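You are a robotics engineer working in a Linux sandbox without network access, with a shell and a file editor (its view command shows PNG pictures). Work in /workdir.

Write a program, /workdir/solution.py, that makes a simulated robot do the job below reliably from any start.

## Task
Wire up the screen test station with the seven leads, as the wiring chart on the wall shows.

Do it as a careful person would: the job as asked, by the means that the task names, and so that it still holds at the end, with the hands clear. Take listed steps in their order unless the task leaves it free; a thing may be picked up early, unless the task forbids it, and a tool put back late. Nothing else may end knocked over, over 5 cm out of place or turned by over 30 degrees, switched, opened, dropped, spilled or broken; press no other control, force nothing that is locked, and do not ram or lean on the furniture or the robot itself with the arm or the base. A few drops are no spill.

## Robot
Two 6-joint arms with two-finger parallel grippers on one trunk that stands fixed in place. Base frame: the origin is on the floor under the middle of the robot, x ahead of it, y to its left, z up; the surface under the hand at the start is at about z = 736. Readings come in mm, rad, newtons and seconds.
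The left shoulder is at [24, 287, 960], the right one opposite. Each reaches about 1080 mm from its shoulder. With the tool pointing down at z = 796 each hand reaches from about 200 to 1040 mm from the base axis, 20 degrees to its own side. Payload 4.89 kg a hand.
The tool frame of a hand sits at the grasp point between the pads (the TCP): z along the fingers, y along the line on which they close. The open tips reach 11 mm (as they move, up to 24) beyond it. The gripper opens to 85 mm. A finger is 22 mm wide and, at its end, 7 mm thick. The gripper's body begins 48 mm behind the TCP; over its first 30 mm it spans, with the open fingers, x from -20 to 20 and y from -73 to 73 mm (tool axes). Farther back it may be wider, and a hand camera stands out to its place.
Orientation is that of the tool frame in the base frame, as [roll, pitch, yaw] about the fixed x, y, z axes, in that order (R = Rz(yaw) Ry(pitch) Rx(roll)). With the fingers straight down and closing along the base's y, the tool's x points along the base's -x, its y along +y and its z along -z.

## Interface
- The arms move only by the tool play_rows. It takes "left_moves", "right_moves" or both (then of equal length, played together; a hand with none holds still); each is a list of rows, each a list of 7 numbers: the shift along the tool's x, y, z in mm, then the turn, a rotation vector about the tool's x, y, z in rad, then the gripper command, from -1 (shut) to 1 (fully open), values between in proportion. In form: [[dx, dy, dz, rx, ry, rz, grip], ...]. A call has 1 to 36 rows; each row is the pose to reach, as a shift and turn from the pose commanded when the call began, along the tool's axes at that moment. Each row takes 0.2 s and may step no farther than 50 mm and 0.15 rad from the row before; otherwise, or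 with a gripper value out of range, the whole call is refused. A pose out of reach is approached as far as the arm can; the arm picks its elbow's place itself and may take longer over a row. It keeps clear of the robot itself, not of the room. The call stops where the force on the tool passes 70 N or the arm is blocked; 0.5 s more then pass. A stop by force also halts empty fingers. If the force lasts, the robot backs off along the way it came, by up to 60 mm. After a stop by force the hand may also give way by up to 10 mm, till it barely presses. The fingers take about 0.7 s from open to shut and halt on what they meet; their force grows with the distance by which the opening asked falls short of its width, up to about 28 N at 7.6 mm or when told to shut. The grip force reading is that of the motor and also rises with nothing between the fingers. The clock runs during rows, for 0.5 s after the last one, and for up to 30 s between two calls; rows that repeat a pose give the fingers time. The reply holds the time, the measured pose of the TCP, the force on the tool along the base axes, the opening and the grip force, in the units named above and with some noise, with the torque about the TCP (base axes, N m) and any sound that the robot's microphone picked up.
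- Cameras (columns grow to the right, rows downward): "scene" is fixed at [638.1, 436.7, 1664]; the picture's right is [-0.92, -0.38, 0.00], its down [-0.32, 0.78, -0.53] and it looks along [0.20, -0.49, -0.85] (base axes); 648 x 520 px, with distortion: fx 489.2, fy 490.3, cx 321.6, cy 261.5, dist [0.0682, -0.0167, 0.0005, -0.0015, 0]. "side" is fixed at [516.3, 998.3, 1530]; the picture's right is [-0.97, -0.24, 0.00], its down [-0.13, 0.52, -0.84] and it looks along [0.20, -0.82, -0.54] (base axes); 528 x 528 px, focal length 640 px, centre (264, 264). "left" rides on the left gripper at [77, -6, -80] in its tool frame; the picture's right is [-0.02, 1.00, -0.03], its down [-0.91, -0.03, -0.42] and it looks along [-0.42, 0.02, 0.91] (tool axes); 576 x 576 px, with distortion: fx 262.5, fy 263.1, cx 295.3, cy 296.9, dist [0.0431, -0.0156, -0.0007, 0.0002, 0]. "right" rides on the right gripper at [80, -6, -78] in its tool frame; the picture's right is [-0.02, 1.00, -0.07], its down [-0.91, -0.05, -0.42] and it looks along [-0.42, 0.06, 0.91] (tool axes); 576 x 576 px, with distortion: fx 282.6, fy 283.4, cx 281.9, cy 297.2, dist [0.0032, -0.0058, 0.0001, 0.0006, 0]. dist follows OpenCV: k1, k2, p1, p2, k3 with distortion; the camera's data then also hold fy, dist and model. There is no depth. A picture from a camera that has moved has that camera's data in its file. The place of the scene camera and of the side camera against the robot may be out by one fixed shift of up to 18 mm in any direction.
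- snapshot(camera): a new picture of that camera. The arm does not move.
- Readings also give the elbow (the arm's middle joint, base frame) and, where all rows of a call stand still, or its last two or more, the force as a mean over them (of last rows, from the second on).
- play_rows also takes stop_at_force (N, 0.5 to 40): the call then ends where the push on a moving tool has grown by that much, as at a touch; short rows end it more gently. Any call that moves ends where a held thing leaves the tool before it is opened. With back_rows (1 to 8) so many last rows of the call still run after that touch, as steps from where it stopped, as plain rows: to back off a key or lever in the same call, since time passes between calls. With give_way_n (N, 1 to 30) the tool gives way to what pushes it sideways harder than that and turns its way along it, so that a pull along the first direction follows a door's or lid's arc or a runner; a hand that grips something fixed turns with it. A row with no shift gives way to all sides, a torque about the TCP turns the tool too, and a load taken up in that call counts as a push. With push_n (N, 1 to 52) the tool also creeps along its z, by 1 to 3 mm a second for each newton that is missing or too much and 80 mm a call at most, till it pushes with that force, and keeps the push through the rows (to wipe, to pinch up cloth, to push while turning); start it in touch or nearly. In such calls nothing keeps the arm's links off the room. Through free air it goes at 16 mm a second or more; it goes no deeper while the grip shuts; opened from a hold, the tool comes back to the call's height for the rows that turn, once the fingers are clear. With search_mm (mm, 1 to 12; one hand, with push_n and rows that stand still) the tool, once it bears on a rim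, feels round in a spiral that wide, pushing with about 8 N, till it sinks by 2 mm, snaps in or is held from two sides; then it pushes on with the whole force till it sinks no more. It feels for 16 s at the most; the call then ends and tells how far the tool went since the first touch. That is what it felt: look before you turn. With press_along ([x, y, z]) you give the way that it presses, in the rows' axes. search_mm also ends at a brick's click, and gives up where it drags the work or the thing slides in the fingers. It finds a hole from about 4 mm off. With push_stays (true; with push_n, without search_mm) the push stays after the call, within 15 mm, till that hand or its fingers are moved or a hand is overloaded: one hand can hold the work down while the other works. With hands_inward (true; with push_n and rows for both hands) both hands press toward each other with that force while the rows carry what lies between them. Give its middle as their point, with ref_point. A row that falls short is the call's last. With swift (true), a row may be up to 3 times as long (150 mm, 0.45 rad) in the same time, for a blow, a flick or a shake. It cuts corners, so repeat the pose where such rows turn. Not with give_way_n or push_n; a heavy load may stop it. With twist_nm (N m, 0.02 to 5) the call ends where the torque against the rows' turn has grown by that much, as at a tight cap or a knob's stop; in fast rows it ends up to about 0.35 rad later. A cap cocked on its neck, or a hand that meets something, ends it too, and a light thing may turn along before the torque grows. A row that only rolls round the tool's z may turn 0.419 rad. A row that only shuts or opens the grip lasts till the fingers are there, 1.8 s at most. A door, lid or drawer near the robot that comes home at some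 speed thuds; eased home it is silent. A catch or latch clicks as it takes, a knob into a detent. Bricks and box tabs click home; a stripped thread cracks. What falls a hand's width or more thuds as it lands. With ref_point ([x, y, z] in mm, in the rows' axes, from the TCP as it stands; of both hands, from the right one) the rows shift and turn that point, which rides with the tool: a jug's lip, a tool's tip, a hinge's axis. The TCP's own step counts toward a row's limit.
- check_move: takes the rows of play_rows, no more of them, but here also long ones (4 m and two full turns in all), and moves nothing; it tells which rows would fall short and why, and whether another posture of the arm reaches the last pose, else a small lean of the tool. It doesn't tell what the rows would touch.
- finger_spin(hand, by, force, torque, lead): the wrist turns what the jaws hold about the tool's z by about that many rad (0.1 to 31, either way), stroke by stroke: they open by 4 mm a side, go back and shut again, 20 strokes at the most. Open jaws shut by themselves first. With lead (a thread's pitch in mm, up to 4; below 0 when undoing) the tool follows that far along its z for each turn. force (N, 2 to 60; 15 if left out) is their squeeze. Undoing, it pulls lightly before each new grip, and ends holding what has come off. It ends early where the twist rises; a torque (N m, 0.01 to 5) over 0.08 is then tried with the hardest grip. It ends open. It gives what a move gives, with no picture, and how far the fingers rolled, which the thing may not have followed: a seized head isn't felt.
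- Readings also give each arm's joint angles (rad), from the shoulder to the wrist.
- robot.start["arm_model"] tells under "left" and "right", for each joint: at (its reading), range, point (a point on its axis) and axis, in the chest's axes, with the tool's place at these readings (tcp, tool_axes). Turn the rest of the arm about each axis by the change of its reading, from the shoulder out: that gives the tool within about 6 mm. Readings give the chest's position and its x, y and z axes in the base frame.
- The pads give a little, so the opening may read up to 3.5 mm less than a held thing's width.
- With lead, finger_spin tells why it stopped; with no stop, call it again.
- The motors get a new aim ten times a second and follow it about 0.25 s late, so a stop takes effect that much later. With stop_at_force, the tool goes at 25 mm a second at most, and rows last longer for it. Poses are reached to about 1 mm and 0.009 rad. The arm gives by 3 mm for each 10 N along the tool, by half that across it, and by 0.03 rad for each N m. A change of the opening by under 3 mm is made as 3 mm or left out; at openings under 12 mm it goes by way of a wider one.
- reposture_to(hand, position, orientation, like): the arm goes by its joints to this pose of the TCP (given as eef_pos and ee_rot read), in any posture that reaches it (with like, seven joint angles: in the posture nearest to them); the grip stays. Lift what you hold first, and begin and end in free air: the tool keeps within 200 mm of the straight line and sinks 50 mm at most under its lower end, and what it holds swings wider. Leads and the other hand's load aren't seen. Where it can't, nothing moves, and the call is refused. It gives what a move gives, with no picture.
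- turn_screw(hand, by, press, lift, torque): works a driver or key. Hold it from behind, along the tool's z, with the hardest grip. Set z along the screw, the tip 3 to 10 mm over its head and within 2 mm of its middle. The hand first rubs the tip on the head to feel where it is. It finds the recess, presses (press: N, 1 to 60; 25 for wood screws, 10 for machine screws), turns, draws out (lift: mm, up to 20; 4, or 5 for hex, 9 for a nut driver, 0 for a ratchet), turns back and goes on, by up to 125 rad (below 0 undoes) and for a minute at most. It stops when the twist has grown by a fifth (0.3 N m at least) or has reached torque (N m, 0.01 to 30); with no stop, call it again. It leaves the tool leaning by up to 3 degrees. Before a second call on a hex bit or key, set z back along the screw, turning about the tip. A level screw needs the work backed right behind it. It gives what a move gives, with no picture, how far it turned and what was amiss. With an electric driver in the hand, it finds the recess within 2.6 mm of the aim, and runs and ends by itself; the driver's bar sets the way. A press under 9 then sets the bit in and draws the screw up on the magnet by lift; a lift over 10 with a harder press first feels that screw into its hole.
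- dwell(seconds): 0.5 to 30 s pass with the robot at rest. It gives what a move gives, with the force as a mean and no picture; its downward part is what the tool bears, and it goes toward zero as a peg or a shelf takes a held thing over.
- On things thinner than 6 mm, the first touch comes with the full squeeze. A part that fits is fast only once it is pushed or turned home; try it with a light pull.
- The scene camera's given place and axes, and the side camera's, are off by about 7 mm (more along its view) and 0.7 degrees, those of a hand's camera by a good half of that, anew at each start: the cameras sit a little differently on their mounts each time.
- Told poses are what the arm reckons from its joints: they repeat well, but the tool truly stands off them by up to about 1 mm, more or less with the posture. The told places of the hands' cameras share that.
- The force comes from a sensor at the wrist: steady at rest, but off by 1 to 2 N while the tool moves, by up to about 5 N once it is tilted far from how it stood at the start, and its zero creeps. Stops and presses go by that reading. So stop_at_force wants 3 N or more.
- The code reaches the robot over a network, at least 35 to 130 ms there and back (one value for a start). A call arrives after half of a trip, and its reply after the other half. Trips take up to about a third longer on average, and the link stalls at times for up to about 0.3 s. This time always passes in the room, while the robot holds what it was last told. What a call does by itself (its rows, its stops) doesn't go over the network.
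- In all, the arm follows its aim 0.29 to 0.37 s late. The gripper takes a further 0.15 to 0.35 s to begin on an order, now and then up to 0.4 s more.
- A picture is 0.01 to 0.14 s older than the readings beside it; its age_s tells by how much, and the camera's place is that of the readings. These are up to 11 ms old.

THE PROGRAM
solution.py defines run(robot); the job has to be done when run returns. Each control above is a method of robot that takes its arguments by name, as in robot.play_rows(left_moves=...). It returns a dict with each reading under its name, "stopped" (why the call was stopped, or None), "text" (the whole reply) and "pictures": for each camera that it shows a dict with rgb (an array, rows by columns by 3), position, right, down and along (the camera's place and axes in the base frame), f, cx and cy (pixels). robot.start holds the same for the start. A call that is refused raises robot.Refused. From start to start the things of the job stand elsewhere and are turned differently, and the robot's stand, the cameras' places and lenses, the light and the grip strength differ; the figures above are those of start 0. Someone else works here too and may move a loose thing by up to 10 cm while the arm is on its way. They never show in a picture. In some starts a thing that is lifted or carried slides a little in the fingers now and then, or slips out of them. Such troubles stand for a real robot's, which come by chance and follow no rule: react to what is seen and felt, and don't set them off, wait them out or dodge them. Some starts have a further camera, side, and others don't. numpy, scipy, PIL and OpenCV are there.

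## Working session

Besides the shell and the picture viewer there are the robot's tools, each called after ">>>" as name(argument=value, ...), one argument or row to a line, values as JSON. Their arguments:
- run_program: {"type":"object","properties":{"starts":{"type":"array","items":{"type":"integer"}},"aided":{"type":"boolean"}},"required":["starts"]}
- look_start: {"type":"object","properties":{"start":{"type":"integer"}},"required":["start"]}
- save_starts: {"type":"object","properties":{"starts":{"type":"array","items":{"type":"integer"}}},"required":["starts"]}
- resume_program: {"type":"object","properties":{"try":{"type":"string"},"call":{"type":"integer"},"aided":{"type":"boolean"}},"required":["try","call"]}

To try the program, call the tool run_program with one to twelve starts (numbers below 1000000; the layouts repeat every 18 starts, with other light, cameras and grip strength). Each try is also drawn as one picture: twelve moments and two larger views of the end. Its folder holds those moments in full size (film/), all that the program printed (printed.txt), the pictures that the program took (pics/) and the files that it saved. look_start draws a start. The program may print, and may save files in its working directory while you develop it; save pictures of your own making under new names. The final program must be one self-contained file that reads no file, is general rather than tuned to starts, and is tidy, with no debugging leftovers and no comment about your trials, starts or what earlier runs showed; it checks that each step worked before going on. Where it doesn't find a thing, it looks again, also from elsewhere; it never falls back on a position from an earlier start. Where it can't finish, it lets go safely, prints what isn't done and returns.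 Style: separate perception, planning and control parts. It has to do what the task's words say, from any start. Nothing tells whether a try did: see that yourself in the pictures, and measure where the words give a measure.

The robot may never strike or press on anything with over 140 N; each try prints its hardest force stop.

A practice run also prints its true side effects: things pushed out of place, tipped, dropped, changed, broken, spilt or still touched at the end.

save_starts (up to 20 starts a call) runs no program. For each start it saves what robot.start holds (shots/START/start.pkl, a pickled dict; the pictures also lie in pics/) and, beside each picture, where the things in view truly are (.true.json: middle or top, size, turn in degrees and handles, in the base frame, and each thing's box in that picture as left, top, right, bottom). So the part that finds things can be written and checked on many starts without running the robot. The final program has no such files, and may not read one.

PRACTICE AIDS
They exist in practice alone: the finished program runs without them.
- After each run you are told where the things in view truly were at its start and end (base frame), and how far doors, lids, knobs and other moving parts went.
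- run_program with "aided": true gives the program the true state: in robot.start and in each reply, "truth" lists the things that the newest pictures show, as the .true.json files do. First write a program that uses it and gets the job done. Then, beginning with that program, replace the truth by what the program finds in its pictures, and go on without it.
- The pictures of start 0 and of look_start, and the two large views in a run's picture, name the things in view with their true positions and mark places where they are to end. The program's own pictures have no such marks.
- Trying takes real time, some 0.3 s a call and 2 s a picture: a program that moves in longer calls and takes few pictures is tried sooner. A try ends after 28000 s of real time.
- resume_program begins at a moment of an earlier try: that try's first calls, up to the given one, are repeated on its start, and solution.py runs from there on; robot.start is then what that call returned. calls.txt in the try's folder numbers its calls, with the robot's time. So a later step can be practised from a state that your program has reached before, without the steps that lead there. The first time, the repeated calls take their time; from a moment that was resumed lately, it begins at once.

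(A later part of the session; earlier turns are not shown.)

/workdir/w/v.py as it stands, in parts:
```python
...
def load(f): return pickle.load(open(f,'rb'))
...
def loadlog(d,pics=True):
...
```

View /workdir/start0/pics/000_scene.png

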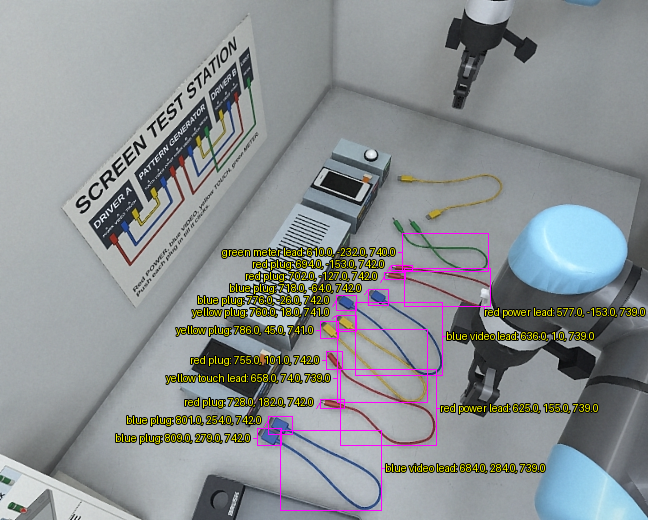

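View /workdir/w/scene0.png

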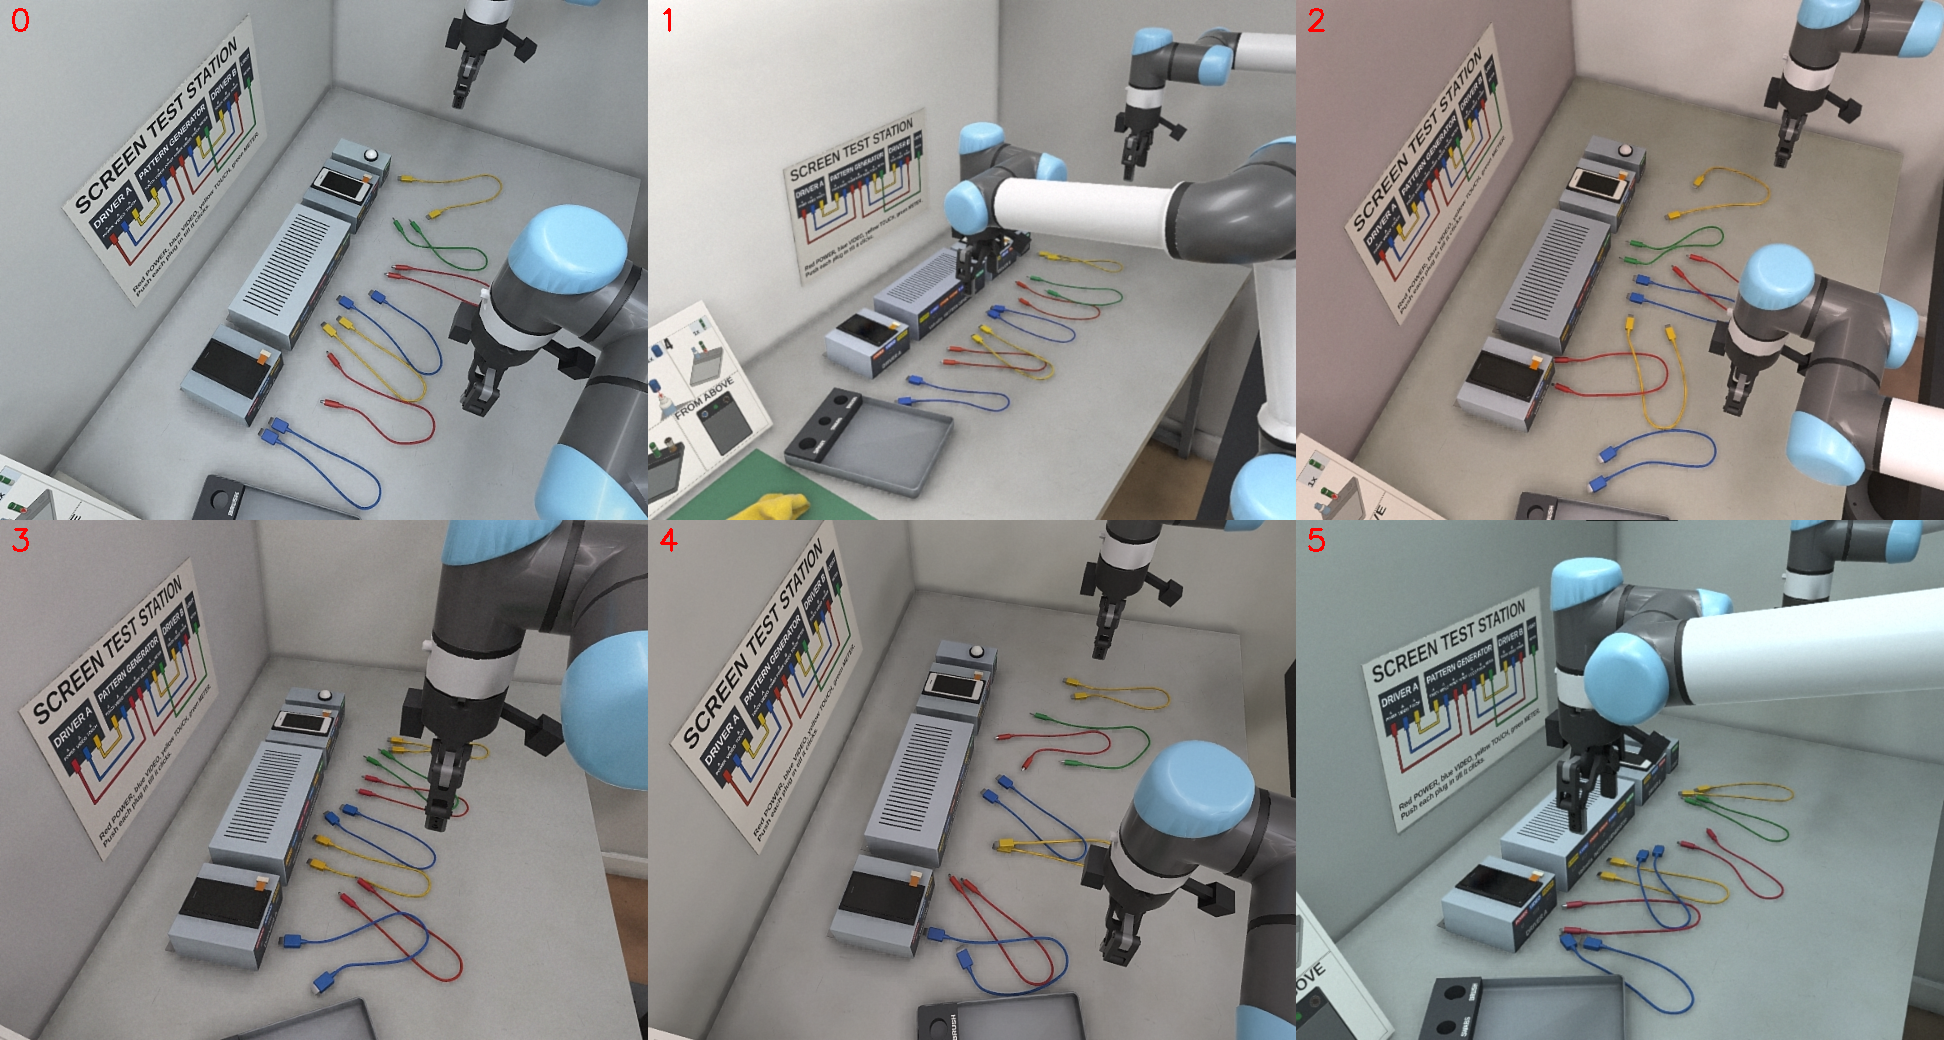

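```bash
cd /workdir; ls shots shots/0 shots/0/pics 2>/dev/null| head -60; ls runs/004_start4 runs/004_start4/pics | head -40; cat w/x2.py | head -60
```

```text
shots:
0
1
10
11
12
13
14
15
16
17
2
3
4
5
6
7
8
9

shots/0:
pics
start.pkl

shots/0/pics:
000_left.json
000_left.png
000_left.true.json
000_right.json
000_right.png
000_right.true.json
000_scene.json
000_scene.png
000_scene.true.json
000_side.json
000_side.png
000_side.true.json
runs/004_start4:
calls.txt
film
film.png
l0.pkl
l1.pkl
l2.pkl
pics
printed.txt
r0.pkl
r1.pkl
r2.pkl
solution.py

runs/004_start4/pics:
000_left.json
000_left.png
000_right.json
000_right.png
000_scene.json
000_scene.png
000_side.json
000_side.png
002_left.json
002_left.png
003_right.json
003_right.png
005_left.json
005_left.png
006_right.json
006_right.png
009_left.json
009_left.png
010_right.json
010_right.png

def run(robot):
    readings = dict(robot.start)
    L, R = [Arm(robot, h, readings) for h in HANDS]
    for arm,(x,y,yaw) in ((L,(728,182,9)),(L,(718,-64,-15)),(R,(745,-425,0)),(R,(735,-240,-25))):
        if arm is R and y==-425: L.move([560,430,1020],tool_frame())
        c=np.array([x,y,741.])
        for dy,pitch,d,t in ((0,-10,165,0.18),(60*(-arm.side),30,130,0.3),(80*(-arm.side),45,130,0.4)):
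            axes=tool_frame(yaw+dy,pitch)
            arm.look_from(c-d*axes@[-t,0,np.sqrt(1-t*t)],axes); print(arm.position,arm.readings['stopped'])
        arm.move([x-30,y,900],tool_frame())
```

```bash
cd /workdir; cat > w/t7.py <<'E'
import sys; sys.path.insert(0,'w')
from v import *
for s in (0,):
    st=load(f'shots/{s}/start.pkl'); print([k for k in st])
    for h in ('left','right'):
        m=st['arm_model'][h]; print(m)
for s in range(18):
    st=load(f'shots/{s}/start.pkl'); m=st['arm_model']['left']; J=m['joints'] if 'joints' in m else None
    print(s, J[0]['point'], st['arm_model']['right']['joints'][0]['point'], st.get('chest position'), st['left_eef_pos'], st['right_eef_pos'], st['left_ee_rot'])
L=loadlog('runs/007_start0',False)
for n,kw,r in L:
    if kw.get('search_mm') : print({k:v for k,v in kw.items() if 'moves' not in k}, len(kw.get('left_moves',kw.get('right_moves'))), r['stopped'], r['text'][:1500])
print([k for k in L[-1][2]])
print(set(r.get('stopped') for n,kw,r in L+loadlog('runs/006_start0',False)))
E
python3 w/t7.py; grep -l search runs/*/solution.py
```

```text
['stopped', 'text', 'time', 'left_eef_pos', 'left_ee_rot', 'left_contact_force', 'left_wrist_torque', 'left_grip_width', 'left_gripper_force', 'left_joint angles', 'left_elbow', 'right_eef_pos', 'right_ee_rot', 'right_contact_force', 'right_wrist_torque', 'right_grip_width', 'right_gripper_force', 'right_joint angles', 'right_elbow', 'chest position', 'chest axes', 'pictures', 'arm_model']
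{'at': [0.26424, 0.1227, 0.0, 1.68075, 1.8045, 1.5701, 0.26494], 'range': [[-2.96706, 2.96706], [-1.65806, 1.95477], [0.0, 0.0], [0.03491, 2.86234], [-1.15192, 4.76475], [-2.96706, 2.96706], [-3.05433, 3.05433]], 'point': [[60.0, 420.0, 0.0], [24.0, 286.8, 0.0], [24.0, 286.8, 0.0], [108.4, 399.7, 421.8], [476.6, 300.1, 331.4], [443.4, 177.5, 331.4], [540.0, 151.3, 231.5]], 'axis': [[0.0, 0.0, -1.0], [0.2611, 0.9653, 0.0], [0.0, 0.0, 0.0], [0.2611, 0.9653, 0.0], [-0.2611, -0.9653, 0.0], [0.9653, -0.2611, 0.0009], [-0.0006, 0.0009, 1.0]], 'slides': [False, False, False, False, False, False, False], 'tcp': [540.1, 151.1, 89.4], 'tool_axes': [[-1.0, -0.0008, -0.0006], [-0.0008, 1.0, -0.0009], [0.0006, -0.0009, -1.0]]}
{'at': [-0.19356, 0.31049, 0.0, 1.49837, 1.80903, 1.57115, -0.19373], 'range': [[-2.96706, 2.96706], [-1.65806, 1.95477], [0.0, 0.0], [0.03491, 2.86234], [-1.15192, 4.76475], [-2.96706, 2.96706], [-3.05433, 3.05433]], 'point': [[60.0, -420.0, 0.0], [86.5, -284.6, 0.0], [86.5, -284.6, 0.0], [188.8, -438.1, 404.7], [562.6, -511.4, 312.3], [587.0, -386.7, 312.3], [685.2, -406.0, 212.3]], 'axis': [[0.0, 0.0, 1.0], [0.1923, 0.9813, 0.0], [0.0, 0.0, 0.0], [0.1923, 0.9813, 0.0], [-0.1923, -0.9813, 0.0], [-0.9813, 0.1923, -0.0003], [0.0003, -0.0003, -1.0]], 'slides': [False, False, False, False, False, False, False], 'tcp': [685.2, -406.0, 70.3], 'tool_axes': [[-1.0, -0.0003, -0.0003], [-0.0003, 1.0, -0.0003], [0.0003, -0.0003, -1.0]]}
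runs/003_start0/solution.pyTraceback (most recent call last):
  File "/workdir/w/t7.py", line 9, in <module>
    print(s, J[0]['point'], st['arm_model']['right']['joints'][0]['point'], st.get('chest position'), st['left_eef_pos'], st['right_eef_pos'], st['left_ee_rot'])
             ~^^^
TypeError: 'NoneType' object is not subscriptable
```

```bash
cd /workdir; cat > w/t7.py <<'E'
import sys; sys.path.insert(0,'w')
from v import *
for s in range(0,18,3):
    st=load(f'shots/{s}/start.pkl'); m=st['arm_model']
    print(s, m['left']['point'][0], m['right']['point'][0], st.get('chest position'), st['left_eef_pos'], st['right_eef_pos'], st['left_ee_rot'])
L=loadlog('runs/007_start0',False)
print([k for k in L[-1][2]])
print(set(r.get('stopped') for n,kw,r in L+loadlog('runs/006_start0',False)))
E
python3 w/t7.py; grep -n -B2 -A6 search runs/003_start0/solution.py | head -50; grep -i -n -A2 "search\|spiral\|felt" runs/003_start0/printed.txt | cut -c1-400 | head -20
```

```text
0 [60.0, 420.0, 0.0] [60.0, -420.0, 0.0] [0.0, -0.1, 959.9] [539.9, 151.2, 1049.6] [685.3, -405.9, 1030.3] [-3.14, 0.0, 3.141]
3 [60.0, 420.0, 0.0] [60.0, -420.0, 0.0] [0.2, -0.0, 959.9] [636.8, 248.3, 1097.1] [661.9, -338.6, 1036.0] [3.141, 0.0, -3.141]
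6 [60.0, 420.0, 0.0] [60.0, -420.0, 0.0] [-0.1, 0.1, 960.0] [617.0, 264.7, 1101.5] [555.2, -287.9, 1061.3] [3.141, 0.0, -3.141]
9 [60.0, 420.0, 0.0] [60.0, -420.0, 0.0] [-0.2, -0.0, 960.1] [564.1, 223.4, 1105.0] [657.9, -264.0, 1056.5] [3.142, 0.003, 3.141]
12 [60.0, 420.0, 0.0] [60.0, -420.0, 0.0] [0.0, 0.2, 960.2] [661.2, 271.1, 1085.3] [591.6, -313.0, 1122.7] [3.141, 0.0, 3.142]
15 [60.0, 420.0, 0.0] [60.0, -420.0, 0.0] [0.1, -0.0, 960.2] [551.9, 275.7, 1047.5] [608.7, -299.5, 1026.3] [3.142, 0.0, 3.14]
['stopped', 'text', 'time', 'left_eef_pos', 'left_ee_rot', 'left_contact_force', 'left_wrist_torque', 'left_grip_width', 'left_gripper_force', 'left_joint angles', 'left_elbow', 'right_eef_pos', 'right_ee_rot', 'right_contact_force', 'right_wrist_torque', 'right_grip_width', 'right_gripper_force', 'right_joint angles', 'right_elbow', "right joints allow a turn about the tool's z of", 'chest position', 'chest axes', 'truth', 'pictures']
{None, "stopped in row 9 (right hand): the force on the tool changed by as much as was asked; the commanded pose now lies on the row's line, as far along as the tool got", 'stopped in row 2 (right hand): the arm was blocked (forearm on something outside); the commanded pose is now the measured one', "stopped in row 9 (left hand): the force on the tool changed by as much as was asked; the commanded pose now lies on the row's line, as far along as the tool got"}
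52-        g.go(h,q+n*20,step=3,stop_at_force=4)
53-        g.snap(h,tag+'5')
54:        g.go(h,hold=5,push_n=25,search_mm=5,press_along=[-1,0,0])
55-        g.p[h],_=g.meas(h)
56-        g.snap(h,tag+'6')
57-        g.go(h,w=32,hold=2)
58-        g.snap(h,tag+'7')
59-        g.go(h,g.p[h]+[-5,0,60],step=20)
60-        g.snap(h,tag+'8')
```

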